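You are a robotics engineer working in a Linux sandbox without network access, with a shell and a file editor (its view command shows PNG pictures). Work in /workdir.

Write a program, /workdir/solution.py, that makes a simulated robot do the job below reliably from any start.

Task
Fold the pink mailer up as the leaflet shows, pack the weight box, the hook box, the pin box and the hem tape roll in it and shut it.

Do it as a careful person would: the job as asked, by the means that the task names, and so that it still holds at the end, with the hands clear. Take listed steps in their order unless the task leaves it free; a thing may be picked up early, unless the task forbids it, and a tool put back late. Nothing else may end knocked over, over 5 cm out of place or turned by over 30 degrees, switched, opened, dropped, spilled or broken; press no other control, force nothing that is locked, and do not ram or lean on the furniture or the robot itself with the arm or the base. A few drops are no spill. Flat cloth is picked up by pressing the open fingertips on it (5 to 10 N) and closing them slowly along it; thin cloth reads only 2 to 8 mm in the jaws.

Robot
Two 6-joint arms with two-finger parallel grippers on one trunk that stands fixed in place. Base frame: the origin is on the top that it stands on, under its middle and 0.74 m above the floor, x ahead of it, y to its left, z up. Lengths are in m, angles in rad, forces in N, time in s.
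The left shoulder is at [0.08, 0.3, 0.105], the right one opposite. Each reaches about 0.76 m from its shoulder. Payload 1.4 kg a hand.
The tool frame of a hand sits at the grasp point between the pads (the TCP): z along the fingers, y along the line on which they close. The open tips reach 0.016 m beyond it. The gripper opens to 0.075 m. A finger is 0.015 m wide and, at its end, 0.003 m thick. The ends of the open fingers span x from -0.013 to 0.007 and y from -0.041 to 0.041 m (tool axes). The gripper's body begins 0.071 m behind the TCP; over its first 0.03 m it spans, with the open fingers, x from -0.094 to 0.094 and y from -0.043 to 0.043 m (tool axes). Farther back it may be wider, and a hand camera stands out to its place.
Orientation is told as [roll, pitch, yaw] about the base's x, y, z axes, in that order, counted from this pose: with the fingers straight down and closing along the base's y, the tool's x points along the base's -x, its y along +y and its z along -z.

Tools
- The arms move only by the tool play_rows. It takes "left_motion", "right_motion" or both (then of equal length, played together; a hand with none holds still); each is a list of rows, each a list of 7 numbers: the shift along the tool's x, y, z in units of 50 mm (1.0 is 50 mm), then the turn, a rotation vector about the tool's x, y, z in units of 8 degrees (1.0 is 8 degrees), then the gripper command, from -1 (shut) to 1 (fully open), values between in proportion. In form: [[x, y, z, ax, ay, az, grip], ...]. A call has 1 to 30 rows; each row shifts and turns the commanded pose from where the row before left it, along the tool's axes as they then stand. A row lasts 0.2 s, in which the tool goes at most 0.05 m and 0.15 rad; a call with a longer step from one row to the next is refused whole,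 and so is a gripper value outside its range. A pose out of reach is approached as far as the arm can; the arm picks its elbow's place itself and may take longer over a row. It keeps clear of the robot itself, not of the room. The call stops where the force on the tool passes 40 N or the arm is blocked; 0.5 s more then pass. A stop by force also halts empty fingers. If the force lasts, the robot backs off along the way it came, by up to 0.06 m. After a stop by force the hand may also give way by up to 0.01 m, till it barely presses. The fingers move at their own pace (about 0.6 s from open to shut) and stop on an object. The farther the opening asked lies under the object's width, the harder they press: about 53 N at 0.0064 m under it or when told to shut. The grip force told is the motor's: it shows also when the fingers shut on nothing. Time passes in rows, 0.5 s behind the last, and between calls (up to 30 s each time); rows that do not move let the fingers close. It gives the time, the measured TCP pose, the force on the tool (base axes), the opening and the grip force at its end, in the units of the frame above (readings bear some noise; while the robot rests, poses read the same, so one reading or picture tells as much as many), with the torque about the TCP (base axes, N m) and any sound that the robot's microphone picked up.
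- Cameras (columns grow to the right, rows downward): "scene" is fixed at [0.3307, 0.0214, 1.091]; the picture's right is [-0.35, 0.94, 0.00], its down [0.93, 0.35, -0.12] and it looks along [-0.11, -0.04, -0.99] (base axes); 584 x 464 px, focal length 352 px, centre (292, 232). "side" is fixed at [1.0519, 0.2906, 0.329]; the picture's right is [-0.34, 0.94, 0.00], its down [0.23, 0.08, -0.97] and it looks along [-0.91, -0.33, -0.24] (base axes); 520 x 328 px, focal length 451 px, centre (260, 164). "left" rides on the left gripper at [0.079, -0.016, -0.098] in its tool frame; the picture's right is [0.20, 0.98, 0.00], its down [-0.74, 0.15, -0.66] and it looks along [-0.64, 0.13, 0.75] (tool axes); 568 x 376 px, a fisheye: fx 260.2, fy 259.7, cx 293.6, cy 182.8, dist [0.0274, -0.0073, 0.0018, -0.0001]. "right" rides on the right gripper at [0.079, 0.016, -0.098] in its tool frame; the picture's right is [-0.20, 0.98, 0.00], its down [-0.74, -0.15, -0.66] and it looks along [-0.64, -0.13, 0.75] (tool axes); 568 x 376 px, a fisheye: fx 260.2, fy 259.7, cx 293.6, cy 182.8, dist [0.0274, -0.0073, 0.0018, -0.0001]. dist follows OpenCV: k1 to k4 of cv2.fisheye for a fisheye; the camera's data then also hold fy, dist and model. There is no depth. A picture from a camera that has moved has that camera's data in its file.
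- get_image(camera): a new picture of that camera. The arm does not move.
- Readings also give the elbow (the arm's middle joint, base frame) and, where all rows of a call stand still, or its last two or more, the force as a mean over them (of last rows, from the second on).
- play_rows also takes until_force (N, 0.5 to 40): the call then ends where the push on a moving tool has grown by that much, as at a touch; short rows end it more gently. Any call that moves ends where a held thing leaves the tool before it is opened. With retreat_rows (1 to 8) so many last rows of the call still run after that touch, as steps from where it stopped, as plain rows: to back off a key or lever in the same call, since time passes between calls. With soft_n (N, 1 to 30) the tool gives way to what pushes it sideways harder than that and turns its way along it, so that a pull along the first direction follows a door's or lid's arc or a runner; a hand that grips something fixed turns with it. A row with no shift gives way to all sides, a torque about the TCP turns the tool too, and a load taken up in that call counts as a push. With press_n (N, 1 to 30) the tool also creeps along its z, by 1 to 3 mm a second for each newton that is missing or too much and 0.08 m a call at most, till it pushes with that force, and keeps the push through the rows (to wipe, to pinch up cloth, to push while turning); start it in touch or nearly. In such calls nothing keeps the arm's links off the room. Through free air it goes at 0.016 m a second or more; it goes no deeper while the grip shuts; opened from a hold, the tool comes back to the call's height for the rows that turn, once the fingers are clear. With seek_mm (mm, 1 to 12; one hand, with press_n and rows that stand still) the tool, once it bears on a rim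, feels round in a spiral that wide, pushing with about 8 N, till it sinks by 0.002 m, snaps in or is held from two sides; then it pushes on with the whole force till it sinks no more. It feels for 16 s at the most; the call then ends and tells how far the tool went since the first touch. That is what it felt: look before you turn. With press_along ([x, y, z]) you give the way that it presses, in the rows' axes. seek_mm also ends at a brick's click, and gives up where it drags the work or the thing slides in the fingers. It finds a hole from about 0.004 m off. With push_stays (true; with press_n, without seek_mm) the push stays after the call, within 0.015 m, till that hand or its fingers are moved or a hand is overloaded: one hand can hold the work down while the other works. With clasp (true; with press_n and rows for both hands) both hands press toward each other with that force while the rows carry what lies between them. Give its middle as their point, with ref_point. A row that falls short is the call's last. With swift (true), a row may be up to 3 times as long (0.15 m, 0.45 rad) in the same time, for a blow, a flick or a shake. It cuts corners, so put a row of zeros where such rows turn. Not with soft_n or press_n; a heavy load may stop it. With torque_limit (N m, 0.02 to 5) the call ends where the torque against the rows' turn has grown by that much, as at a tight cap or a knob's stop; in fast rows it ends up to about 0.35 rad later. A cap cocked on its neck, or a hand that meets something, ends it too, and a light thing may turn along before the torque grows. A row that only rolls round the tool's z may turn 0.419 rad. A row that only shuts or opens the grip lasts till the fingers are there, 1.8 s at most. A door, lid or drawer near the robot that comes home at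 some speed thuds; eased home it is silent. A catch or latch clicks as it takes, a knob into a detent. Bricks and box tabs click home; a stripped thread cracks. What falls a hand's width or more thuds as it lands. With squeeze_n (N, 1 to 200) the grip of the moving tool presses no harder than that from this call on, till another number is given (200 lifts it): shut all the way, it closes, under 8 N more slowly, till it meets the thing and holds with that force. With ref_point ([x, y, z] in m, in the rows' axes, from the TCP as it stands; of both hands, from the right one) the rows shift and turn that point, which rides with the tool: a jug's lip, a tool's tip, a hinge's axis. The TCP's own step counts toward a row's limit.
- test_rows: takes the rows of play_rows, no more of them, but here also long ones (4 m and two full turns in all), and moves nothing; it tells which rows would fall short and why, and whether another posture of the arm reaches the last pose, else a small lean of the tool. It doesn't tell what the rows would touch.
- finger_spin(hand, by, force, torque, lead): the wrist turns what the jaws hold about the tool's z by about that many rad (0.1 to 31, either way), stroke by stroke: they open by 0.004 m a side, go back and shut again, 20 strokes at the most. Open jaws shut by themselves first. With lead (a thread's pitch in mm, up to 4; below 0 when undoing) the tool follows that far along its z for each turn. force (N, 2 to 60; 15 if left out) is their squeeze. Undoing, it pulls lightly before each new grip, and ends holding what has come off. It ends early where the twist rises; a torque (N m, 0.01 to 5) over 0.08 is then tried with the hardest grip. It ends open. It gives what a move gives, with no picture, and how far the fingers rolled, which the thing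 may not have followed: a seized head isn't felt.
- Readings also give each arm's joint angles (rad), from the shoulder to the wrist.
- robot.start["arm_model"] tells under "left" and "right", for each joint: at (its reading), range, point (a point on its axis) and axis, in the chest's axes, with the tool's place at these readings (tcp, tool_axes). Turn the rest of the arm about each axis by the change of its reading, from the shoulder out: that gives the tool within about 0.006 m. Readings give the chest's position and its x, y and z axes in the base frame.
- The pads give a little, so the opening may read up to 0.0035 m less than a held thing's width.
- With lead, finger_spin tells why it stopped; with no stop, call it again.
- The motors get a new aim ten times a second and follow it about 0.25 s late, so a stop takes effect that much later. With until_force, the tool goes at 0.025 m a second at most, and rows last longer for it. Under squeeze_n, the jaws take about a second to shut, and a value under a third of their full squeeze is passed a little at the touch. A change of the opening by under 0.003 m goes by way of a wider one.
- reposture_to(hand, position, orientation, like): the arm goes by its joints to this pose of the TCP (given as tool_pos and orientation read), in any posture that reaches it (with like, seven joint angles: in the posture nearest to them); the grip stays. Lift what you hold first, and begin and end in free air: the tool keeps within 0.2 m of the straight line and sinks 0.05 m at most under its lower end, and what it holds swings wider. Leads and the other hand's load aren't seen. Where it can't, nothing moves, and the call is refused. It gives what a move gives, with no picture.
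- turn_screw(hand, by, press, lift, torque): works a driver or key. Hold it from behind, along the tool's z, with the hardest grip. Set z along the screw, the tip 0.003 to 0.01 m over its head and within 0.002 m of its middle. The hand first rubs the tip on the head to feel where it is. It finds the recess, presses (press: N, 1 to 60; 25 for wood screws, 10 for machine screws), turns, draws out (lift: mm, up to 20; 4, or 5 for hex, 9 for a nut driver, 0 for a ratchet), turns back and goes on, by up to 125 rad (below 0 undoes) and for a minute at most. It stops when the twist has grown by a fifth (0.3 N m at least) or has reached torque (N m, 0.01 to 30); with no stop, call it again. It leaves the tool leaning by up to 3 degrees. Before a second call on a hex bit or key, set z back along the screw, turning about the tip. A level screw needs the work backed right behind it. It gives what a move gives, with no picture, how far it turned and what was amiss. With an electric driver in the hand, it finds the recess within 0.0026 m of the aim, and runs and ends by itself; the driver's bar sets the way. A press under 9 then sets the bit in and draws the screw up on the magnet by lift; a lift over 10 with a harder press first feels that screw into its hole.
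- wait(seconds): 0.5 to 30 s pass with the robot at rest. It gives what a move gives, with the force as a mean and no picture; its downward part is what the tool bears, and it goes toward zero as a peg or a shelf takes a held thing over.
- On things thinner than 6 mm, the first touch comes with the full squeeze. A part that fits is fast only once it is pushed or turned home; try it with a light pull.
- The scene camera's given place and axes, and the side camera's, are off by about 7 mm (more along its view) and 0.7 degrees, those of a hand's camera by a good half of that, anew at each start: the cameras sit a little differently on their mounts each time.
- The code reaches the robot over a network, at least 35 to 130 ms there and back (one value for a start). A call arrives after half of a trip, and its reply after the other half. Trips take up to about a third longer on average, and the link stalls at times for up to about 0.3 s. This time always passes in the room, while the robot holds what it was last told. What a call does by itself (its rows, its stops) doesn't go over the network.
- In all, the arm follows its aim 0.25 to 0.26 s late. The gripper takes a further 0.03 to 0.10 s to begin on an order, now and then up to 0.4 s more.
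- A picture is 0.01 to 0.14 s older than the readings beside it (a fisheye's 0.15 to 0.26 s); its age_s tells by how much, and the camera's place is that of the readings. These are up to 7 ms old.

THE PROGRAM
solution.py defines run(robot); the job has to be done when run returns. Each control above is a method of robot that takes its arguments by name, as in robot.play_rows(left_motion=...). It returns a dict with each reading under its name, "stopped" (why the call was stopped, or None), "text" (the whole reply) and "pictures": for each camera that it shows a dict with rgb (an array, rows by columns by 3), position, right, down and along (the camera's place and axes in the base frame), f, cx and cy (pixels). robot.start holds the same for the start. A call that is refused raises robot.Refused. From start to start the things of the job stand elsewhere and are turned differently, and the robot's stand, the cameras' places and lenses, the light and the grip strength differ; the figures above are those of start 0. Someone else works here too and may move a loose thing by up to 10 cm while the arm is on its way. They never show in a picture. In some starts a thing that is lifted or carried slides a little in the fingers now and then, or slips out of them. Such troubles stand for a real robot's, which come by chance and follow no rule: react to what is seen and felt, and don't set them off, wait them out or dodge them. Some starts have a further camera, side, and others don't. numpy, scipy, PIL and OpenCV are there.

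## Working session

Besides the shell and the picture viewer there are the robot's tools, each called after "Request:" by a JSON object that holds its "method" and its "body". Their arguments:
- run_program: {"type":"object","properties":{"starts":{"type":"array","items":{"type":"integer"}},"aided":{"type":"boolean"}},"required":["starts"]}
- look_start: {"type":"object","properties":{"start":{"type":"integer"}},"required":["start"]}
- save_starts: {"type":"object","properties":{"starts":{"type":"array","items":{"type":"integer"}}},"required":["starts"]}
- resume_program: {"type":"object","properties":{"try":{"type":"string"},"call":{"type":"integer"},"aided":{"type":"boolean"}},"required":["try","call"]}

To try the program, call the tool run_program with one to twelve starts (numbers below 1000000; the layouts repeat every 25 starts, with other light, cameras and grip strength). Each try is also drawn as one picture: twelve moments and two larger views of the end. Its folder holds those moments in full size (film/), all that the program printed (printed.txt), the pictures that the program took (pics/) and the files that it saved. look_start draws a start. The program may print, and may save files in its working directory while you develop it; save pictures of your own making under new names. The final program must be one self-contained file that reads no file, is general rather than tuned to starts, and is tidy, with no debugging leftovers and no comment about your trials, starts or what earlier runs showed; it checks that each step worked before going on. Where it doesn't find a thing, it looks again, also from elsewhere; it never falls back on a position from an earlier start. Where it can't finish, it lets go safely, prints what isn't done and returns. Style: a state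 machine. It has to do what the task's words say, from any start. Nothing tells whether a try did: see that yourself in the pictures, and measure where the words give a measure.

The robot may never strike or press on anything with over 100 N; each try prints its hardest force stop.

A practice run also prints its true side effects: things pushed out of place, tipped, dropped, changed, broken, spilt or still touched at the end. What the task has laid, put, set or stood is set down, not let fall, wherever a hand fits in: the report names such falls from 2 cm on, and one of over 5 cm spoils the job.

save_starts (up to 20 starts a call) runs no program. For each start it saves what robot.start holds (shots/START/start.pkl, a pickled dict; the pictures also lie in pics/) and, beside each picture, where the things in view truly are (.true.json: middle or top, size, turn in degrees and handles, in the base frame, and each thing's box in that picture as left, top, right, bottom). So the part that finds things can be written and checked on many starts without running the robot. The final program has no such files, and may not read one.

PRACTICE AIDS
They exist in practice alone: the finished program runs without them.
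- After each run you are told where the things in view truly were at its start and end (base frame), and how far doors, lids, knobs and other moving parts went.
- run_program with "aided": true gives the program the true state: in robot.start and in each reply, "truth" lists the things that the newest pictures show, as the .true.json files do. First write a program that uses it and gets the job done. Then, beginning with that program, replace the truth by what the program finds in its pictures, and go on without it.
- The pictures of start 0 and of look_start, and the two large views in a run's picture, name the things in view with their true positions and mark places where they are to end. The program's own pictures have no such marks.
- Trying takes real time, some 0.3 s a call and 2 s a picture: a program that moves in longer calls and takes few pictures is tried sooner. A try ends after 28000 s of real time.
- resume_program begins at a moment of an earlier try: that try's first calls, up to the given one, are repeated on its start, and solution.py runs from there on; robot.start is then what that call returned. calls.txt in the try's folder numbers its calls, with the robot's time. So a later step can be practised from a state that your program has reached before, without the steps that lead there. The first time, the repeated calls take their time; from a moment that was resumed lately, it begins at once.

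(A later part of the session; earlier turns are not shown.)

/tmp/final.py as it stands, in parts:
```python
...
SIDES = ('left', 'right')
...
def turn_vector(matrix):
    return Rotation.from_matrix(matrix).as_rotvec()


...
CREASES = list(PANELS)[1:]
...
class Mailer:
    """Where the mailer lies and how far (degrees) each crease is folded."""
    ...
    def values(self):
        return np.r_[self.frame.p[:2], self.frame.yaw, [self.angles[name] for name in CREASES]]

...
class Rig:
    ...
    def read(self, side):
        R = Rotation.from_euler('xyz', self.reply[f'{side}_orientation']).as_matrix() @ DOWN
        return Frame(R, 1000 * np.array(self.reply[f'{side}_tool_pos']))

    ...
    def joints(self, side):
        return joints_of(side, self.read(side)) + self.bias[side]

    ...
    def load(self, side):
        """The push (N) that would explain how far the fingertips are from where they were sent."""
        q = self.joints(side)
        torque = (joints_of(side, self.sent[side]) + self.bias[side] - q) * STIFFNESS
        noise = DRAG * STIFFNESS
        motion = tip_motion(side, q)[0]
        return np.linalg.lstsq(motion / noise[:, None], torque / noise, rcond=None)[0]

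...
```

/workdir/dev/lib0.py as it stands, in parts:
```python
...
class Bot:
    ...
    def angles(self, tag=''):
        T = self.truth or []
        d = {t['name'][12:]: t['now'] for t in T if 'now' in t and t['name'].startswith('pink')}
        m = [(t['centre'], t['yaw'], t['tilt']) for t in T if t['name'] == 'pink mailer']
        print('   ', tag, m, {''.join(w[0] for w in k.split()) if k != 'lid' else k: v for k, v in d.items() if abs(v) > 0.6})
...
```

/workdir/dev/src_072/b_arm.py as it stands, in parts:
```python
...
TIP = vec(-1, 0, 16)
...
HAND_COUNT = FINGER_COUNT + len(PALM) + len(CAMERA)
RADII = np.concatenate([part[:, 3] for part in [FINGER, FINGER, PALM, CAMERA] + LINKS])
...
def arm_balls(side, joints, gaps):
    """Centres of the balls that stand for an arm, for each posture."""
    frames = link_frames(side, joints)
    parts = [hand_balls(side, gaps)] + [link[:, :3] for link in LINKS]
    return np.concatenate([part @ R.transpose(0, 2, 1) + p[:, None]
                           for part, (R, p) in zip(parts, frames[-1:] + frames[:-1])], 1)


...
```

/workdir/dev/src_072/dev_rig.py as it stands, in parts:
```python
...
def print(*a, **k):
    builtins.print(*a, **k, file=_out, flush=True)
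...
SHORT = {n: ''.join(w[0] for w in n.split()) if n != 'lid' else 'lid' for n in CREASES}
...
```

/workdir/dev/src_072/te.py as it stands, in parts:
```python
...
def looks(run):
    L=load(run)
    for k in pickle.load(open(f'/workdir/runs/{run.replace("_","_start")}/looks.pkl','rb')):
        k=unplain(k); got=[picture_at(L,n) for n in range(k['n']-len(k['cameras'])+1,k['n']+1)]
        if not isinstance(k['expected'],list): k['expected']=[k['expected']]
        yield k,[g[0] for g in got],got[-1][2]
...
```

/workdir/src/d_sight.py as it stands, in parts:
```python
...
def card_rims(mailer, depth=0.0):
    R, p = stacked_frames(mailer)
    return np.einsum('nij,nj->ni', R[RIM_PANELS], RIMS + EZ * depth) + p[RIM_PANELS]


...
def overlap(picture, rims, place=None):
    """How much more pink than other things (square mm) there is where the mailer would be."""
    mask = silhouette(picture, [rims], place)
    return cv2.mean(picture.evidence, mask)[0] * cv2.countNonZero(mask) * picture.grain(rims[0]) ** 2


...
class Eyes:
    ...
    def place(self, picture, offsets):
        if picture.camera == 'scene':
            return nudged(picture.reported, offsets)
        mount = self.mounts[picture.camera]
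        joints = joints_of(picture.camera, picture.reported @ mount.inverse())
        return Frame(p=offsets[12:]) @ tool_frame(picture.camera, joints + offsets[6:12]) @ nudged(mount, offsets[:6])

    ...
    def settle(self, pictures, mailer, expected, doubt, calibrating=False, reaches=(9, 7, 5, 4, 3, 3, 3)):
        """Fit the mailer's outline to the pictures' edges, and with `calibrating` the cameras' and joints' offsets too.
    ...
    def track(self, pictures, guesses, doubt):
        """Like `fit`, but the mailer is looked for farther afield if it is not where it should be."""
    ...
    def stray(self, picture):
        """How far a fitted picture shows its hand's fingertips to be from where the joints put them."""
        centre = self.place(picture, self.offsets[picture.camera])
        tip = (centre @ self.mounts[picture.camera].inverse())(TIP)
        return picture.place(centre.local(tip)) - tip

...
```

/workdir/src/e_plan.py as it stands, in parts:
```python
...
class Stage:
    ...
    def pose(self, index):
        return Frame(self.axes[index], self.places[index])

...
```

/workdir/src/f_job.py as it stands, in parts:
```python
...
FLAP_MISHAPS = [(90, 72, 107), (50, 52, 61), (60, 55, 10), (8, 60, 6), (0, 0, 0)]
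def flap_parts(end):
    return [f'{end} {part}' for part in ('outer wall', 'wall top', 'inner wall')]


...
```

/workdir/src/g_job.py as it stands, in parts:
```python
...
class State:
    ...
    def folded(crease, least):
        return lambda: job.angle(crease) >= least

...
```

```bash
cd /workdir/src; cat te.py; cat e_plan.py; sed -n 1,134p c_mailer.py
```

```text
"""te.py RUN_START... : replay the looks with the real tracker."""
exec(open('/workdir/src/pv.py').read())
def looks(run):
    L=load(run)
    for k in pickle.load(open(f'/workdir/runs/{run.replace("_","_start")}/looks.pkl','rb')):
        k=unplain(k); got=[picture_at(L,n) for n in range(k['n']-len(k['cameras'])+1,k['n']+1)]
        if not isinstance(k['expected'],list): k['expected']=[k['expected']]
        yield k,[g[0] for g in got],got[-1][2]
if sys.argv[0].endswith('te.py'):
    E=[]; C={}; H=[]; A=[]
    for run in sys.argv[1:]:
        for k,pics,eyes in looks(run):
            t=time.time(); m=eyes.track(pics,k['expected'],k['doubt']); T=k['truth']; d=T.frame.inverse()@m.frame; note=eyes.note; X=k['expected'][0]
            err={n:m.angles[n]-T.angles[n] for n in k['fresh']}; E.append([*d.p[:2],d.yaw,time.time()-t]); A.append(eyes.more); odd=''
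            for n,e in err.items(): C.setdefault(SHORT[n],[]).append(e)
            T=Mailer(T.frame,{**X.angles,**{n:T.angles[n] for n in k['fresh']}})
            for p in pics[1:]:
                tip=eyes.rig.foot[p.camera](tool_frame(p.camera,eyes.rig.joints(p.camera))(TIP))-getattr(eyes.rig,'stray',{}).get(p.camera,0); got=m.frame.local(tip+eyes.stray(p)); p.wobble=np.r_[[6.]*3,np.radians([1.5]*3)]
                if np.linalg.norm(tip-WATCH_POSE[p.camera](TIP))<15: continue
                eyes.settle([p],T,T,np.r_[0,0,0,[0 if n in k['fresh'] else 3 for n in CREASES]],reaches=(14,9,7,5,4,3,3))
                if eyes.note[0][0]>35 and eyes.note[0][1]<1.2:
                    ref=T.frame.local(tip+eyes.stray(p)); H.append([*(got-ref),*(m.frame.local(tip)-ref)])
                    if np.linalg.norm(got-ref)>6: odd+=f' {p.camera} {(got-ref).round()}'
            bad={SHORT[n]:(round(X.angles[n]),round(m.angles[n]),round(T.angles[n])) for n,e in err.items() if abs(e)>12}
            if bad or odd or np.linalg.norm(d.p)>5 or abs(d.yaw)>2: print(run,k['n'],'@%d'%k['number'],d.p[:2].round(),round(d.yaw,1),bad,[n for n,_ in note],A[-1],odd)
    E=np.array(E); print(len(E),'rms',np.sqrt((E**2).mean(0)),'max',np.abs(E).max(0)); print({n:round(float(np.sqrt(np.mean(np.square(e))))) for n,e in C.items()})
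    print('tip rms corrected/not',np.sqrt((np.array(H)**2).mean(0)),'agreement',np.percentile(A,(0,5,25,50))*100)


# ---------------------------------------------------------------- choosing postures

ANY_AXES = np.array([lean(heading, tilt, camera)
                     for tilt, count in ((0, 1), (12, 6), (24, 12), (36, 16), (48, 20), (60, 24))
                     for heading in np.arange(count) * 360 / count for camera in range(0, 360, 24)])


def shortfall(values, wanted, scale):
    return (np.maximum(0, wanted - values) / scale) ** 2


def cramped(gaps, wanted):
    return shortfall(gaps, wanted, 5) + shortfall(gaps, 15, 0.7)


def at_tip(R, point):
    """The tool pose that has the middle between the fingertips at a point."""
    return Frame(R, point - R @ TIP)


def reachable(side, R, tip):
    """The pose with the fingertips at a point, leaning as far as the joints' limits make it."""
    for _ in range(12):
        pose = tool_frame(side, np.clip(joints_of(side, at_tip(R, tip)), LOW + 0.05, HIGH - 0.05))
        R = pose.R
    return pose


def backed(side, pose, distance):
    """The pose drawn back along the fingers, or more steeply upward where the robot is in the way."""
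    poses = [reachable(side, pose.R, pose(TIP) + unit(EZ * steep - pose.R[:, 2]) * distance) for steep in (0, 1, 8)]
    gaps = robot_gaps(arm_balls(side, [joints_of(side, pose) for pose in poses], FULL_GAP / 2))
    return poses[np.minimum(gaps, 25).argmax()]


def cheapest_chain(states, costs, weights):
    """One state from each stage, so that the states' costs and the steps between them are least."""
    total, back, last = None, [], None
    for stage, cost in zip(states, costs):
        keep = np.argsort(cost)[:min(450, np.isfinite(cost).sum())]
        if not len(keep):
            raise Trouble('a place is out of reach')
        here = stage[keep] * weights
        if last is None:
            total, came = cost[keep], None
        else:
            strides = ((last[:, None] - here) ** 2).sum(-1)
            steps = total[:, None] + strides + strides ** 2 / 5
            total, came = steps.min(0) + cost[keep], steps.argmin(0)
        back.append((keep, came))
        last = here
    index, chain = total.argmin(), []
    for keep, came in reversed(back):
        chain.append(keep[index])
        index = index if came is None else came[index]
    return chain[::-1], total.min()


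class Stage:
    """Hand poses, in the mailer's frame, any of which would do at one moment of a stroke."""

    def __init__(self, side, axes, tips, blocks, gap=0.0, push=(0, 0, 0), bias=0.0, most=220):
        self.side, self.blocks, self.gap, self.push = side, blocks, gap, np.array(push, float)
        places = tips - axes @ TIP
        balls = hand_balls(side, gap) @ axes.transpose(0, 2, 1) + places[:, None]
        cost = bias + shortfall(block_gaps(balls, (RADII + MARGINS)[:HAND_COUNT], blocks), 0, 2)
        self.axes, self.places, self.cost, self.most = axes, places, cost, most

    def pose(self, index):
        return Frame(self.axes[index], self.places[index])

    def rate(self, rig, frame, room_blocks, others=None):
        """Joints for each pose with the mailer at a place, and how cramped each posture is, as it is and as it is asked for."""
        side = self.side
        q, room = solve_joints(side, frame.R @ self.axes, frame(self.places))
        rough = np.where(room > 0, self.cost + shortfall(room, 0.3, 0.12) + shortfall(room, 0.09, 0.008), np.inf)
        keep = np.argsort(rough)[:min(self.most, (rough < rough.min() + 60).sum())]
        cost = np.full(len(q), np.inf)
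        if len(keep):
            balls = arm_balls(side, q[keep], self.gap)
            gaps = np.minimum(block_gaps(balls[:, MOVING], (RADII + MARGINS)[MOVING], room_blocks),
                              block_gaps(frame.local(balls[:, BEHIND_HAND]), (RADII + MARGINS)[BEHIND_HAND], self.blocks))
            asked = arm_balls(side, straining(side, q[keep], frame.R @ self.push) - rig.bias[side], self.gap)
            robot = np.min([robot_gaps(balls), robot_gaps(asked, others),
                            block_gaps(asked[:, MOVING], RADII[MOVING], FEET) + 3], 0)
            cost[keep] = rough[keep] + shortfall(gaps, 0, 2.5) + cramped(robot, 35)
        return q, cost


def pointing(side, point, blocks, push=(0, 0, 0)):
    """The shut fingertips at a point, any way round that spares the wrist."""
    strain = (np.linalg.norm(np.cross(ANY_AXES @ HAND, push), axis=1) / 900) ** 2
    return Stage(side, ANY_AXES, point, blocks, 0.0, push, strain)


def pressing(side, point, blocks, push):
    """The shut fingertips bearing down on a point."""
    axes = ANY_AXES[ANY_AXES[:, 2, 2] < -cosd(30)]
    return Stage(side, axes, point + EZ * 3, blocks, 0.0, push, (np.linalg.norm(np.cross(axes @ HAND, EZ), axis=1) / 70) ** 2)


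class Stroke:
    """The least cramped way through some stages, with the mailer at a place; `alike` takes the same choice in each."""

    def __init__(self, rig, stages, frame, room_blocks, others=None, alike=False, steadiness=1.0):
        self.side = stages[0].side
        self.bias = rig.bias[self.side]
        states, costs = zip(*(stage.rate(rig, frame, room_blocks, others) for stage in stages))
        if alike:
            self.chain, self.cost = [sum(costs).argmin()] * len(stages), sum(costs).min()
            if self.cost == np.inf:
                raise Trouble('a place is out of reach')
        else:
            self.chain, self.cost = cheapest_chain(states, costs, steadiness * vec(3, 3, 3, 3, 3, 2.2))
        self.aims = [Aim(frame @ stage.pose(k), stage.gap, STEADY, frame.R @ stage.push) for stage, k in zip(stages, self.chain)]
        self.joints = np.array([q[k] for q, k in zip(states, self.chain)])
        self.note = ' '.join(str(round(c[k])) for c, k in zip(costs, self.chain)) + ' ' + ' | '.join(d for d,_ in __import__('itertools').groupby(describe(a.pose.R) for a in self.aims))  #DEV

    def balls(self, part=slice(None)):
        """The arm at each stage, and where it is sent in order to get there and to push."""
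        return np.vstack([arm_balls(self.side, [q, straining(self.side, q, aim.push) - self.bias], [aim.gap] * 2)
                          for q, aim in list(zip(self.joints, self.aims))[part]])


# ---------------------------------------------------------------- the mailer
# Its frame: the origin under the floor's middle, x along the front wall, y toward the lid.

CARD = 3.0
HALF_LENGTH, HALF_WIDTH = 98.0, 64.0
EAR_HINGE, WING_HINGE = 95.0, 87.0
TOP_HINGE, INNER_HINGE, FLAP_END = 163.5, 170.5, 233.0
LID_HINGE, TUCK_HINGE = 129.3, 254.0
END = {'left': -1, 'right': 1}


class Panel:
    """A piece of card: its outline on the flat blank and the crease that carries it."""

    def __init__(self, outline, parent=None, hinge=(0, 0), outward=(1, 0)):
        self.outline = np.column_stack([np.array(outline, float), np.full(len(outline), CARD / 2)])
        self.rim = np.vstack([np.linspace(a, b, int(np.linalg.norm(b - a) / 30) + 1, endpoint=False)
                              for a, b in zip(self.outline, np.roll(self.outline, -1, 0))])
        self.parent = parent
        self.hinge = vec(*hinge, CARD / 2)
        self.outward = vec(*outward, 0)
        self.axis = np.cross(self.outward, EZ)
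        self.low, self.high = self.outline.min(0) - EZ * CARD / 2, self.outline.max(0) + EZ * CARD / 2


def rectangle(x0, x1, y0, y1):
    return [(x0, y0), (x1, y0), (x1, y1), (x0, y1)]


def symmetric(half):
    return half + [(-x, y) for x, y in reversed(half)]


def cut_blank():
    panels = {
        'floor': Panel(rectangle(-HALF_LENGTH, HALF_LENGTH, -HALF_WIDTH, HALF_WIDTH)),
        'front wall': Panel(symmetric([(EAR_HINGE, -HALF_WIDTH), (EAR_HINGE, -128.5), (10.5, -128.5), (8.5, -122),
                                       (3.5, -118.5)]), 'floor', (0, -HALF_WIDTH), (0, -1)),
        'back wall': Panel(rectangle(-EAR_HINGE, EAR_HINGE, HALF_WIDTH, LID_HINGE),
                           'floor', (0, HALF_WIDTH), (0, 1)),
        'lid': Panel(rectangle(-WING_HINGE, WING_HINGE, LID_HINGE, TUCK_HINGE),
                     'back wall', (0, LID_HINGE), (0, 1)),
        'tuck flap': Panel(symmetric([(80, TUCK_HINGE), (80, 288), (77, 300), (69, 309), (57, 312)]),
                           'lid', (0, TUCK_HINGE), (0, 1)),
    }
    ear = [(EAR_HINGE, 67.5), (152, 67.5), (152, 111), (128, 126), (EAR_HINGE, 127)]
    wing = [(WING_HINGE, 131), (97, 135), (107, 142), (118, 154), (137, 186), (137, 228), (WING_HINGE, 247)]
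    for side, s in END.items():
        def add(name, outline, parent, hinge):
            panels[f'{side} {name}'] = Panel([(s * x, y) for x, y in outline], parent, (s * hinge, 0), (s, 0))
        add('front ear', [(x, -y) for x, y in ear], 'front wall', EAR_HINGE)
        add('back ear', ear, 'back wall', EAR_HINGE)
        add('outer wall', rectangle(HALF_LENGTH, TOP_HINGE, -66, 66), 'floor', HALF_LENGTH)
        add('wall top', rectangle(TOP_HINGE, INNER_HINGE, -62, 62), f'{side} outer wall', TOP_HINGE)
        add('inner wall', rectangle(INNER_HINGE, FLAP_END, -61.5, 61.5), f'{side} wall top', INNER_HINGE)
        add('lid wing', wing, 'lid', WING_HINGE)
    return panels


PANELS = cut_blank()
CREASES = list(PANELS)[1:]


def spring_back(peak):
    """The angle at which a crease comes to rest after a fold as far as `peak`."""
    return 0.55 * max(0.0, peak - 12)


def crease_torque(name, angle):
    """What it takes (N mm) to fold a crease this far for the first time."""
    panel = PANELS[name]
    pinched = 50 * max(0, angle - 134) if name in ('front wall', 'back wall') else 0
    return 1.3 * np.ptp(panel.outline @ panel.axis) * np.radians(angle - spring_back(angle)) + pinched


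class Mailer:
    """Where the mailer lies and how far (degrees) each crease is folded."""

    def __init__(self, frame, angles=None):
        self.frame = frame
        self.angles = {**dict.fromkeys(CREASES, 0.0), **(angles or {})}

    @staticmethod
    def of(values):
        return Mailer(Frame.flat(*values[:3]), dict(zip(CREASES, values[3:])))

    @property
    def values(self):
        return np.r_[self.frame.p[:2], self.frame.yaw, [self.angles[name] for name in CREASES]]

    def folded(self, angles):
        return Mailer(self.frame, {**self.angles, **angles})

    def panel_frames(self):
        """For each panel, the placement that takes its flat outline to where it is."""
        frames = {'floor': self.frame}
        for name in CREASES:
            panel = PANELS[name]
            R = about(panel.axis, self.angles[name])
            frames[name] = frames[panel.parent] @ Frame(R, panel.hinge - R @ panel.hinge)
        return frames

    def moved(self, frame):
        return Mailer(frame, self.angles)

    def balance(self):
        """The card's centre of mass."""
        frames = self.panel_frames()
        return np.average([frames[name]((panel.low + panel.high) / 2) for name, panel in PANELS.items()], 0,
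                          [np.prod(panel.high - panel.low) for panel in PANELS.values()])

    def rim_points(self):
        return np.vstack([frame(PANELS[name].rim) for name, frame in self.panel_frames().items()])

    def blocks(self, without=()):
        return [(frame, PANELS[name].low, PANELS[name].high)
                for name, frame in self.panel_frames().items() if name not in without]

    def halo(self, names, margin):
        frames = self.panel_frames()
        return [(frames[name], PANELS[name].low - margin, PANELS[name].high + margin) for name in names]


def block_gaps(balls, radii, blocks):
    """The least gap between balls and blocks (placement, low corner, high corner); below zero where they overlap."""
    points = np.ascontiguousarray(balls.reshape(-1, 3).T, np.float32)
    gaps = np.full(points.shape[1], np.inf, np.float32)
    for frame, low, high in blocks:
        middle, half = (high + low) / 2 + frame.p @ frame.R, (high - low) / 2
        beyond = np.abs(np.float32(frame.R.T) @ points - np.float32(middle)[:, None]) - np.float32(half)[:, None]
        gaps = np.minimum(gaps, np.sqrt((np.maximum(beyond, 0) ** 2).sum(0)) + np.minimum(beyond.max(0), 0))
    return (gaps.reshape(balls.shape[:-1]) - radii).min(-1)
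```

```bash
cd /workdir/src; cat > /tmp/sur.py <<'E'
import sys; args=sys.argv[1:]; sys.argv=['x']; exec(open('/workdir/src/te.py').read())
R=[]
for run in args:
    for k,pics,eyes in looks(run):
        if not 3<=k['number']<=8: continue
        m=eyes.track(pics,k['expected'],k['doubt']); T=k['truth']
        def sc(mm):
            r=card_rims(mm); return np.array([overlap(p,r) for p in pics])
        base=sc(m)
        for side in SIDES:
            if T.angles[f'{side} inner wall']>90: continue
            groups=[[{f'{side} {w} ear':a} for a in (-35,0,45,88)] for w in ('front','back')]+[[dict(zip(flap_parts(side),a)) for a in FLAP_MISHAPS+[(50,6,5)]]]
            for g in groups:
                for alt in g:
                    d_alt=sum(abs(a-T.angles[n]) for n,a in alt.items()); d_now=sum(abs(m.angles[n]-T.angles[n]) for n in alt)
                    if sum(abs(a-m.angles[n]) for n,a in alt.items())<30: continue
                    R.append((run,k['n'],k['number'],SHORT[next(iter(alt))],tuple(alt.values()),[round(T.angles[n]) for n in alt],round(d_alt),round(d_now),k['cameras'],(sc(m.folded(alt))-base).round().tolist()))
pickle.dump(R,open(f'/tmp/sur_{args[0]}.pkl','wb'))
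E
export OMP_NUM_THREADS=1; (time python3 /tmp/sur.py 073_115 073_100 073_108 073_103 ) > /tmp/a.txt 2>&1 & python3 /tmp/sur.py 073_106 073_118 073_117 073_114 > /tmp/b.txt 2>&1; wait; cat /tmp/a.txt /tmp/b.txt
cat > /tmp/sur2.py <<'E'
import pickle,glob,numpy as np
R=sum((pickle.load(open(f,'rb')) for f in glob.glob('/tmp/sur_*.pkl')),[])
print(len(R))
F=sorted([r for r in R if r[6]>r[7]+10],key=lambda r:-sum(r[9]))
print('false'); [print(*r) for r in F[:14]]
print('true')
for r in R:
    if r[7]>40 and r[6]<25: print(*r)
E
python3 /tmp/sur2.py
```

```text
real	0m49.271s
user	0m48.220s
sys	0m0.634s
5413
false
073_106 263 7 low (8, 60, 6) [45, 1, 1] 101 60 ['scene', 'right'] [11057.0, 1010.0]
073_106 236 7 low (8, 60, 6) [50, 1, 1] 105 51 ['scene', 'left', 'right'] [9195.0, -1611.0, 1760.0]
073_106 267 7 low (8, 60, 6) [45, 1, 1] 101 60 ['scene', 'left', 'right'] [11302.0, -2402.0, -5.0]
073_106 271 7 low (8, 60, 6) [49, 1, 1] 105 56 ['scene', 'left'] [8965.0, -464.0]
073_106 245 7 low (8, 60, 6) [50, 1, 1] 105 58 ['scene', 'right'] [7544.0, 482.0]
073_106 236 7 low (50, 52, 61) [50, 1, 1] 111 51 ['scene', 'left', 'right'] [5004.0, 847.0, 1424.0]
073_106 255 7 low (8, 60, 6) [45, 1, 1] 101 61 ['scene', 'left', 'right'] [10165.0, -2978.0, 40.0]
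073_106 241 7 low (8, 60, 6) [50, 1, 1] 105 57 ['scene', 'left', 'right'] [10740.0, -3083.0, -618.0]
073_106 267 7 low (50, 52, 61) [45, 1, 1] 116 60 ['scene', 'left', 'right'] [5473.0, 1461.0, -8.0]
073_106 259 7 low (8, 60, 6) [45, 1, 1] 101 62 ['scene', 'left', 'right'] [9296.0, -2513.0, 117.0]
073_106 263 7 low (50, 52, 61) [45, 1, 1] 116 60 ['scene', 'right'] [5248.0, 1271.0]
073_106 267 7 low (60, 55, 10) [45, 1, 1] 78 60 ['scene', 'left', 'right'] [4307.0, 1366.0, -5.0]
073_106 271 7 low (50, 52, 61) [49, 1, 1] 112 56 ['scene', 'left'] [4691.0, 781.0]
073_106 255 7 low (50, 52, 61) [45, 1, 1] 116 61 ['scene', 'left', 'right'] [4363.0, 917.0, 47.0]
true
073_115 210 5 lfe (0,) [-1] 1 104 ['scene', 'left', 'right'] [0.0, 111.0, 14.0]
073_115 216 5 lfe (0,) [-1] 1 105 ['scene', 'left', 'right'] [0.0, 1140.0, 319.0]
073_115 219 6 lfe (0,) [-1] 1 105 ['scene', 'right'] [-65.0, 805.0]
073_115 224 6 lfe (0,) [-1] 1 105 ['scene', 'left', 'right'] [0.0, 1175.0, 0.0]
073_115 227 6 lfe (0,) [-1] 1 105 ['scene', 'left'] [0.0, 0.0]
073_115 233 6 lfe (0,) [-1] 1 105 ['scene', 'left', 'right'] [0.0, 0.0, 0.0]
073_115 237 7 lfe (0,) [-1] 1 105 ['scene', 'left', 'right'] [0.0, 0.0, 536.0]
073_115 241 7 lfe (0,) [-1] 1 105 ['scene', 'right'] [0.0, 0.0]
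073_115 245 7 lfe (0,) [-1] 1 105 ['scene', 'left', 'right'] [0.0, 1150.0, 0.0]
073_115 249 7 lfe (0,) [-1] 1 105 ['scene', 'left'] [0.0, 0.0]
073_115 258 7 lfe (0,) [-1] 1 105 ['scene', 'left'] [3.0, 19.0]
073_115 282 7 lfe (0,) [-2] 2 105 ['scene', 'left', 'right'] [0.0, 1716.0, 0.0]
073_115 287 7 lfe (0,) [-2] 2 105 ['scene', 'left', 'right'] [189.0, 1132.0, -48.0]
073_115 290 7 lfe (0,) [-2] 2 105 ['scene', 'right'] [134.0, 0.0]
073_115 294 7 lfe (0,) [-2] 2 105 ['scene', 'left', 'right'] [69.0, 1173.0, 0.0]
073_115 298 7 lfe (0,) [-2] 2 105 ['scene', 'left'] [22.0, 909.0]
073_115 323 7 lfe (0,) [-2] 2 105 ['scene', 'left', 'right'] [0.0, 1186.0, 0.0]
073_115 327 7 lfe (0,) [-2] 2 105 ['scene', 'left'] [99.0, 688.0]
073_115 354 7 lfe (0,) [-4] 4 107 ['scene', 'left', 'right'] [0.0, 310.0, 0.0]
073_115 361 7 lfe (0,) [-4] 4 108 ['scene', 'left', 'right'] [0.0, 0.0, 0.0]
073_115 366 7 lfe (0,) [-4] 4 108 ['scene', 'left', 'right'] [466.0, 1050.0, 275.0]
073_106 236 7 low (50, 6, 5) [50, 1, 1] 9 51 ['scene', 'left', 'right'] [10044.0, 2117.0, 2542.0]
073_106 241 7 low (50, 6, 5) [50, 1, 1] 9 57 ['scene', 'left', 'right'] [11356.0, 520.0, 645.0]
073_106 245 7 low (50, 6, 5) [50, 1, 1] 9 58 ['scene', 'right'] [6817.0, 426.0]
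073_106 250 7 low (50, 6, 5) [45, 1, 1] 14 62 ['scene', 'left', 'right'] [8860.0, -184.0, 106.0]
073_106 255 7 low (50, 6, 5) [45, 1, 1] 14 61 ['scene', 'left', 'right'] [10095.0, 463.0, 55.0]
073_106 259 7 low (50, 6, 5) [45, 1, 1] 14 62 ['scene', 'left', 'right'] [8761.0, 1118.0, 171.0]
073_106 263 7 low (50, 6, 5) [45, 1, 1] 14 60 ['scene', 'right'] [10921.0, 1537.0]
073_106 267 7 low (50, 6, 5) [45, 1, 1] 14 60 ['scene', 'left', 'right'] [11065.0, 1220.0, -5.0]
073_106 271 7 low (50, 6, 5) [49, 1, 1] 10 56 ['scene', 'left'] [8192.0, 2993.0]
073_106 302 7 low (0, 0, 0) [18, -2, -2] 23 217 ['scene', 'left'] [5053.0, 10531.0]
```

```bash
cd /workdir/src; cat > /tmp/sur2.py <<'E'
import pickle,glob,numpy as np
R=sum((pickle.load(open(f,'rb')) for f in glob.glob('/tmp/sur_*.pkl')),[])
F=sorted([r for r in R if r[6]>r[7]+10 and r[7]<25],key=lambda r:-sum(r[9]))
print('false flap'); [print(*r) for r in [r for r in F if 'ow' in r[3]][:8]]
print('false ear'); [print(*r) for r in [r for r in F if 'ow' not in r[3]][:16]]
# looks right after an ear stroke: how much does the unfolded alternative lose?
last={}
for r in R:
    if r[3] in('lfe','rfe','lbe','rbe') and r[4]==(0,) and r[5][0]>70 and r[2]=={'rfe':3,'rbe':4,'lfe':5,'lbe':6}[r[3]]: print('after',*r[:4],*r[8:])
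E
python3 /tmp/sur2.py
```

```text
false flap
073_106 229 7 low (90, 72, 107) [88, 6, 5] 170 5 ['scene', 'left'] [123.0, 6.0]
073_117 264 7 low (90, 72, 107) [87, 6, 5] 170 5 ['scene', 'left'] [188.0, -81.0]
073_108 256 7 row (50, 6, 5) [0, 0, 0] 61 3 ['scene', 'left'] [-25.0, -0.0]
073_103 337 8 row (90, 72, 107) [87, 7, 6] 169 5 ['scene', 'right'] [1.0, -77.0]
073_108 240 7 row (50, 6, 5) [0, 0, 0] 61 1 ['scene', 'left', 'right'] [-94.0, 0.0, 0.0]
073_108 268 7 row (50, 6, 5) [1, 0, 0] 60 2 ['scene', 'left'] [6.0, -105.0]
073_108 296 8 row (50, 6, 5) [0, 0, 0] 61 3 ['scene', 'left', 'right'] [-115.0, 1.0, 0.0]
073_117 204 5 row (8, 60, 6) [0, 0, 0] 74 3 ['scene', 'left', 'right'] [-793.0, 628.0, 19.0]
false ear
073_106 339 7 lfe (0,) [89] 89 7 ['scene', 'left', 'right'] [0.0, 1865.0, 0.0]
073_115 323 7 rbe (45,) [93] 48 7 ['scene', 'left', 'right'] [-0.0, 140.0, 1466.0]
073_115 323 7 rbe (0,) [93] 93 7 ['scene', 'left', 'right'] [315.0, 14.0, 1232.0]
073_106 349 7 lfe (0,) [89] 89 6 ['scene', 'left', 'right'] [0.0, 1495.0, 0.0]
073_106 271 7 lfe (45,) [89] 44 7 ['scene', 'left'] [254.0, 923.0]
073_115 323 7 rbe (-35,) [93] 128 7 ['scene', 'left', 'right'] [92.0, -141.0, 961.0]
073_106 236 7 lfe (45,) [89] 44 2 ['scene', 'left', 'right'] [186.0, 719.0, 0.0]
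073_106 339 7 lfe (45,) [89] 44 7 ['scene', 'left', 'right'] [-0.0, 882.0, 0.0]
073_106 349 7 lfe (45,) [89] 44 6 ['scene', 'left', 'right'] [0.0, 852.0, 0.0]
073_106 147 3 rfe (0,) [-38] 38 1 ['scene', 'right'] [248.0, 569.0]
073_106 147 3 rfe (45,) [-38] 83 1 ['scene', 'right'] [248.0, 569.0]
073_106 147 3 rfe (88,) [-38] 126 1 ['scene', 'right'] [248.0, 569.0]
073_106 236 7 lbe (45,) [94] 49 5 ['scene', 'left', 'right'] [648.0, -62.0, -2.0]
073_115 294 7 lbe (45,) [87] 42 6 ['scene', 'left', 'right'] [389.0, 194.0, -16.0]
073_106 271 7 lbe (45,) [94] 48 11 ['scene', 'left'] [486.0, 81.0]
073_115 287 7 lbe (45,) [87] 42 9 ['scene', 'left', 'right'] [498.0, 234.0, -190.0]
after 073_115 163 3 rfe ['scene', 'left', 'right'] [0.0, 0.0, -1564.0]
after 073_115 185 4 rbe ['scene', 'left', 'right'] [-54.0, -221.0, -7036.0]
after 073_115 233 6 lbe ['scene', 'left', 'right'] [0.0, -1821.0, -1226.0]
after 073_100 157 3 rfe ['scene', 'left', 'right'] [0.0, 0.0, -815.0]
after 073_100 172 4 rbe ['scene', 'left', 'right'] [-717.0, -241.0, -5998.0]
after 073_100 199 5 lfe ['scene', 'left', 'right'] [0.0, -130.0, 0.0]
after 073_100 213 6 lbe ['scene', 'left', 'right'] [-1022.0, -1883.0, -1036.0]
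after 073_108 163 3 rfe ['scene', 'left', 'right'] [-7.0, -0.0, -388.0]
after 073_108 178 4 rbe ['scene', 'left', 'right'] [-1309.0, -260.0, -8445.0]
after 073_108 208 5 lfe ['scene', 'left', 'right'] [0.0, 8.0, 0.0]
after 073_108 222 6 lbe ['scene', 'left', 'right'] [-1414.0, -2462.0, -1198.0]
after 073_103 160 3 rfe ['scene', 'left', 'right'] [0.0, 0.0, -496.0]
after 073_103 174 4 rbe ['scene', 'left', 'right'] [-1702.0, -238.0, -8947.0]
after 073_103 202 5 lfe ['scene', 'left', 'right'] [-4.0, -24.0, 0.0]
after 073_103 242 6 lbe ['scene', 'left', 'right'] [-1386.0, -1971.0, -1013.0]
after 073_106 154 3 rfe ['scene', 'left', 'right'] [-4.0, 0.0, 0.0]
after 073_106 163 4 rbe ['scene', 'left', 'right'] [0.0, -219.0, -8578.0]
after 073_106 185 5 lfe ['scene', 'left', 'right'] [0.0, -0.0, 0.0]
after 073_106 199 6 lbe ['scene', 'left', 'right'] [0.0, -1969.0, -1041.0]
after 073_118 178 3 rfe ['scene', 'left', 'right'] [0.0, 0.0, -276.0]
after 073_118 192 4 rbe ['scene', 'left', 'right'] [-1580.0, -223.0, -7728.0]
after 073_118 215 5 lfe ['scene', 'left', 'right'] [-60.0, -1569.0, -0.0]
after 073_118 230 6 lbe ['scene', 'left', 'right'] [-1613.0, -2068.0, -1426.0]
after 073_117 170 3 rfe ['scene', 'left', 'right'] [-57.0, -10.0, -330.0]
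after 073_117 185 4 rbe ['scene', 'left', 'right'] [-267.0, -244.0, -6648.0]
after 073_117 213 5 lfe ['scene', 'left', 'right'] [0.0, -545.0, -142.0]
after 073_117 222 6 lbe ['scene', 'left', 'right'] [-1693.0, -1975.0, -993.0]
after 073_114 150 3 rfe ['scene', 'left', 'right'] [-74.0, -0.0, 0.0]
after 073_114 172 4 rbe ['scene', 'left', 'right'] [-1137.0, -230.0, -7156.0]
after 073_114 194 5 lfe ['scene', 'left', 'right'] [0.0, 6.0, -26.0]
after 073_114 203 6 lbe ['scene', 'left', 'right'] [-1334.0, -2853.0, -441.0]
```

```bash
cd /workdir/src; cat b_arm.py | sed -n 1,148p; cat > /tmp/he.py <<'E'
import sys; args=sys.argv[1:]; sys.argv=['x']; exec(open('/workdir/src/te.py').read())
np.set_printoptions(precision=1,suppress=True)
for run in args:
    for k,pics,eyes in looks(run):
        if not 3<=k['number']<=6 or len(pics)!=2: continue
        T=k['truth']; X=k['got']; T=Mailer(T.frame,{**X.angles,**{n:T.angles[n] for n in k['fresh']}}); p=pics[1]; s=p.camera
        if eyes.rig.pose(s)(TIP)[2]>45: continue
        m=eyes.track(pics,k['expected'],k['doubt']); used=eyes.stray(p)
        p.wobble=np.r_[[10.]*3,np.radians([2.5]*3)]
        eyes.settle([p],T,T,np.r_[0,0,0,[0 if n in k['fresh'] else 3 for n in CREASES]],reaches=(20,14,9,7,5,4,3,3))
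        c=eyes.place(p,eyes.offsets[s]); q=eyes.rig.joints(s); B=arm_balls(s,q,0)[0]
        print(run,k['n'],s,'used',used,'true',eyes.stray(p),'rot',np.degrees(turn_vector(p.place.R@c.R.T)),eyes.note,'low',np.argmin(B[8:HAND_COUNT,2]-RADII[8:HAND_COUNT])+8,(B[8:HAND_COUNT,2]-RADII[8:HAND_COUNT]).min().round())
E
OMP_NUM_THREADS=1 python3 /tmp/he.py 073_115 073_106 073_100 > /tmp/a.txt & OMP_NUM_THREADS=1 python3 /tmp/he.py 073_103 073_118 073_114; wait; cat /tmp/a.txt
```

```text
# ---------------------------------------------------------------- the arms
# Joints: heading, shoulder, elbow, wrist pitch, wrist yaw, roll.

BASE = {'left': vec(60, 300, 0), 'right': vec(60, -300, 0)}
MIRROR = {'left': -1, 'right': 1}
SHOULDER = vec(20, 0, 105)
UPPER_ARM = 264.0
FOREARM = vec(-60, 0, 245)
WRIST = 74.0
HAND = vec(44, 0, 166)
LOW = vec(-2.1, -1.53, 0.04, -1.535, -1.535, -2.059)
HIGH = vec(2.1, 2.05, 3.05, 1.535, 1.535, 2.059)
STIFFNESS = vec(80, 80, 80, 10, 10, 10) * 1000
DRAG = np.radians([0.22, 0.5, 0.5, 0.4, 0.38, 0.4])
FULL_GAP = 75.0
TIP = vec(-1, 0, 16)
POST_RADIUS = 32.0
POST_APART, ARMS_APART = 11.0, 17.0
FEET = [(Frame(p=base), vec(-42, -99, -100), vec(42, 99, 57)) for base in BASE.values()]


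def link_frames(side, joints):
    """Axes and origins of turret, upper arm, forearm, wrist and tool."""
    q = np.atleast_2d(joints)
    turret = about_axis(2, q[:, 0])
    upper, fore, wrist = (turret @ about_axis(1, q[:, 1:k].sum(1)) for k in (2, 3, 4))
    tool = wrist @ about_axis(0, q[:, 4]) @ about_axis(2, q[:, 5])
    shoulder = BASE[side] + turret @ SHOULDER
    elbow = shoulder + upper[:, :, 2] * UPPER_ARM
    pitch = elbow + fore @ FOREARM
    tcp = pitch + wrist[:, :, 2] * WRIST + tool @ HAND
    return [(turret, shoulder), (upper, shoulder), (fore, elbow), (wrist, pitch), (tool, tcp)]


def tool_frame(side, joints):
    R, p = link_frames(side, joints)[-1]
    return Frame(R[0], p[0])


def joint_axes(side, joints):
    """For each posture, the direction of each joint's axis and a point on it, and the fingertips' place."""
    _, (upper, shoulder), (_, elbow), (wrist, pitch), (tool, tcp) = link_frames(side, joints)
    centre, level = pitch + wrist[:, :, 2] * WRIST, upper[:, :, 1]
    return (np.stack([0 * level + EZ, level, level, level, wrist[:, :, 0], tool[:, :, 2]], 1),
            np.stack([0 * level + BASE[side], shoulder, elbow, pitch, centre, centre], 1), tcp + tool @ TIP)


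def tip_motion(side, joints):
    """For each posture, how the fingertips move with each joint (6 by 3)."""
    axes, places, tips = joint_axes(side, joints)
    return np.cross(axes, tips[:, None] - places)


def straining(side, joints, push):
    """The joints to ask for so that the soft arm, held at these, pushes with a force."""
    return joints + np.reshape(tip_motion(side, joints) @ push / STIFFNESS, np.shape(joints))


def wrist_reach(joints):
    """How far out from the arm's foot the wrist's centre is."""
    q = np.cumsum(np.atleast_2d(joints)[:, 1:4], 1)
    return (SHOULDER[0] + UPPER_ARM * np.sin(q[:, 0]) + FOREARM[2] * np.sin(q[:, 1]) + FOREARM[0] * np.cos(q[:, 1])
            + WRIST * np.sin(q[:, 2]))


def solve_joints(side, R, p):
    """Joints for tool poses, and how far (rad) each posture is inside the limits."""
    R, p = np.reshape(R, (-1, 3, 3)), np.reshape(p, (-1, 3))
    centre = p - R @ HAND - BASE[side]
    heading = np.arctan2(centre[:, 1], centre[:, 0])
    local = about_axis(2, -heading) @ R
    pitch = np.arctan2(local[:, 0, 2], local[:, 2, 2])
    pitch = (pitch + 1) % (2 * np.pi) - 1
    yaw = -np.arcsin(np.clip(local[:, 1, 2], -1, 1))
    rest = about_axis(0, -yaw) @ about_axis(1, -pitch) @ local
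    roll = np.arctan2(rest[:, 1, 0], rest[:, 0, 0])
    out = np.hypot(centre[:, 0], centre[:, 1]) - WRIST * np.sin(pitch) - SHOULDER[0]
    up = centre[:, 2] - WRIST * np.cos(pitch) - SHOULDER[2]
    fore = np.linalg.norm(FOREARM)
    cosine = (out ** 2 + up ** 2 - UPPER_ARM ** 2 - fore ** 2) / (2 * UPPER_ARM * fore)
    bend = np.arccos(np.clip(cosine, -1, 1))
    shoulder = np.arctan2(out, up) - np.arctan2(fore * np.sin(bend), UPPER_ARM + fore * np.cos(bend))
    elbow = bend + np.arctan2(-FOREARM[0], FOREARM[2])
    q = np.column_stack([heading, shoulder, elbow, pitch - shoulder - elbow, yaw, roll])
    room = np.minimum(q - LOW, HIGH - q).min(1)
    return q, np.min([room, 2 * (0.97 - cosine), (np.hypot(centre[:, 0], centre[:, 1]) - 70) / 200], 0)


def finger_balls():
    balls = []
    for z, thick, back in ((13, 4, -8), (7, 5, -12), (0, 6, -19), (-8, 7, -27), (-17, 10, -36),
                           (-28, 14, -47), (-41, 19, -60), (-56, 26, -82)):
        r = thick / 2
        count = int(np.ceil((7 - back - thick) / max(1.3 * thick, 9))) + 1
        balls += [(x, r, z, r) for x in np.linspace(back + r, 7 - r, count)]
    return np.array(balls + [(-86, 9, -65, 9), (-86, 20, -65, 9), (-1, 20, -65, 8)], float)


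FINGER = finger_balls()
PALM = np.array([(x, y, -83, 14) for x in (-81, -56, -31, -7) for y in (-30, 0, 30)]
                + [(-44, 0, -115, 31), (-44, 0, -148, 32), (-82, 0, -108, 17)], float)
CAMERA = np.array([(x, 0.12 * x + 5, -118, 8) for x in (-2, 14, 30, 46, 62)] + [(86, 17, -110, 19)], float)
LINKS = [np.array(balls, float) for balls in (
    [(-20, 0, -80, 40), (-15, 0, -40, 40), (0, 18, 0, 38), (0, -18, 0, 38)],
    [(0, 0, z, 36) for z in (45, 90, 135, 180, 222)] + [(0, 16, 264, 38), (0, -16, 264, 38)],
    [(-40, 0, 25, 40)] + [(-60, 0, z, 33) for z in (60, 105, 150, 195)] + [(-60, 12, 245, 35), (-60, -12, 245, 35)],
    [(-20, 0, 35, 34), (-45, 0, 74, 35), (-5, 0, 70, 33)])]
FINGER_COUNT = 2 * len(FINGER)
HAND_COUNT = FINGER_COUNT + len(PALM) + len(CAMERA)
RADII = np.concatenate([part[:, 3] for part in [FINGER, FINGER, PALM, CAMERA] + LINKS])
MARGINS = np.concatenate([0.17 * (TIP[2] - FINGER[:, 2])] * 2 + [np.full(len(RADII) - FINGER_COUNT, 15.0)])
MOVING = np.r_[0:HAND_COUNT, HAND_COUNT + len(LINKS[0]):len(RADII)]
BEHIND_HAND = MOVING[HAND_COUNT:]
OUTER = np.flatnonzero(np.r_[np.tile(np.isin(FINGER[:, 2], (13, -17, -41, -56)), 2), np.ones(len(RADII) - FINGER_COUNT)])


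def hand_balls(side, gaps):
    """Centres, in the tool's frame, of the balls that stand for a hand, for each finger gap."""
    finger = FINGER[:, :3] + np.reshape(gaps, (-1, 1, 1)) / 2 * EY
    fixed = np.vstack([PALM[:, :3], CAMERA[:, :3] * [1, MIRROR[side], 1]])
    return np.concatenate([finger, finger * [1, -1, 1], np.broadcast_to(fixed, (len(finger),) + fixed.shape)], 1)


def arm_balls(side, joints, gaps):
    """Centres of the balls that stand for an arm, for each posture."""
    frames = link_frames(side, joints)
    parts = [hand_balls(side, gaps)] + [link[:, :3] for link in LINKS]
    return np.concatenate([part @ R.transpose(0, 2, 1) + p[:, None]
                           for part, (R, p) in zip(parts, frames[-1:] + frames[:-1])], 1)


def ball_gaps(a, a_radii, b, b_radii):
    """The least gap between two sets of balls, for each posture."""
    square = (a ** 2).sum(-1)[..., :, None] + (b ** 2).sum(-1)[..., None, :] - 2 * a @ np.swapaxes(b, -1, -2)
    return (np.sqrt(np.maximum(square, 0)) - a_radii[:, None] - b_radii).min((-1, -2))


def robot_gaps(balls, other_balls=None):
    """The least gap to the camera post, the arm's own turret and the other arm's postures."""
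    balls, radii = balls[:, OUTER], RADII[OUTER]
    post = (np.hypot(balls[..., 0], balls[..., 1]) - radii - POST_RADIUS - POST_APART).min(-1)
    hand, turret = OUTER < HAND_COUNT, (OUTER >= HAND_COUNT) & (OUTER < HAND_COUNT + len(LINKS[0]) + len(LINKS[1]))
    gaps = np.minimum(post, ball_gaps(balls[:, hand], radii[hand], balls[:, turret], radii[turret]))
    for other in () if other_balls is None else other_balls:
        gaps = np.minimum(gaps, ball_gaps(balls, radii, other[..., OUTER, :], radii) - ARMS_APART)
    return gaps
073_103 154 right used [5.2 2.6 0.4] true [ 6.4  3.1 -5.8] rot [ 1.2 -2.1  0.3] [(51, 0.46)] low 29 5.0
073_103 168 right used [5.8 6.  2. ] true [ 9.3  7.2 -1.5] rot [-1.9  1.5  1.2] [(45, 0.84)] low 60 7.0
073_103 196 left used [1.8 0.6 4.8] true [1.1 1.4 5. ] rot [ 0.2 -0.9 -0.4] [(45, 0.39)] low 31 25.0
073_103 236 left used [ 5.  -0.9  2.1] true [ 8.5 -2.3  2.4] rot [-0.3 -1.5 -0.5] [(81, 0.44)] low 31 11.0
073_118 172 right used [ 2.8  2.2 -0.3] true [ 4.8  4.2 -5.4] rot [-1.9 -4.6 -1.6] [(40, 0.43)] low 29 11.0
073_118 186 right used [ 2.7  2.9 -0.1] true [4.5 6.4 1. ] rot [-0.3 -1.1  2.2] [(55, 0.43)] low 60 -0.0
073_118 208 left used [ 1.1 -1.5 -1.7] true [ 1.9 -4.4 -9.9] rot [ 4.8 -3.8  0.9] [(46, 0.48)] low 31 23.0
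073_118 224 left used [ 2.9 -0.4 -1.4] true [ 3.9 -1.1  1.1] rot [ 0.5 -0.8 -0.5] [(79, 0.42)] low 33 4.0
073_114 143 right used [1.4 2.1 2.9] true [ 3.7  5.5 -1.6] rot [ 0.2 -2.1 -1.2] [(48, 0.31)] low 60 12.0
073_114 166 right used [2.7 4.3 5.2] true [4.6 3.3 7. ] rot [-0.1 -1.2  0.9] [(74, 0.57)] low 62 -8.0
073_114 188 left used [ 1.5  1.  -0.9] true [ 2.2 -1.1 -0.7] rot [0.1 0.6 0.8] [(53, 0.25)] low 33 20.0
073_114 197 left used [1.  0.6 3.1] true [ 2.6 -0.3  3.8] rot [ 0.5 -0.4  0.8] [(95, 0.57)] low 64 6.0
073_115 157 right used [2.  3.2 2. ] true [ 3.2  6.7 -1. ] rot [-0.4 -1.3 -1.2] [(37, 0.28)] low 60 10.0
073_115 179 right used [ 1.9  5.7 -0.3] true [1.1 2.5 1.8] rot [-1.5 -0.4  0.9] [(46, 0.41)] low 62 -7.0
073_115 201 left used [ 3.9 -3.1 10.5] true [ 2.8 -8.1  7.4] rot [-2.9  0.5  1.9] [(47, 0.23)] low 33 25.0
073_115 227 left used [2.3 4.3 2.9] true [2.9 1.2 4.7] rot [ 1.   0.7 -0.7] [(87, 0.46)] low 33 7.0
073_106 147 right used [2.  3.3 3.9] true [3.8 2.9 5.7] rot [-1.  -0.3  0.1] [(42, 0.43)] low 60 6.0
073_106 157 right used [3.2 5.4 0.1] true [3.9 2.1 2.4] rot [-1.7 -0.5  1.4] [(52, 0.52)] low 62 -6.0
073_106 179 left used [ 0.5  2.3 -1.3] true [1.8 2.6 0.1] rot [0.8 0.3 0.7] [(53, 0.22)] low 33 22.0
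073_106 193 left used [4.6 3.6 1.5] true [6.4 2.9 1.6] rot [ 0.2 -0.9 -0.2] [(84, 0.39)] low 64 7.0
073_100 151 right used [ 5.   2.9 -2.6] true [  7.    6.8 -21.2] rot [ 0.7 -4.7 -1.6] [(40, 0.59)] low 29 7.0
073_100 166 right used [ 3.9  4.3 -3.1] true [ 8.2  6.5 -5.6] rot [-0.3  1.3  1.4] [(86, 0.39)] low 29 -29.0
073_100 193 left used [-0.8 -0.6 -0.4] true [ 0.4 -2.6 -7.9] rot [ 3.9 -3.3  0.5] [(46, 0.44)] low 31 23.0
073_100 207 left used [1.1 2.3 2.2] true [3.2 1.4 2.4] rot [-0.2 -0.5 -0.6] [(79, 0.41)] low 33 6.0
```

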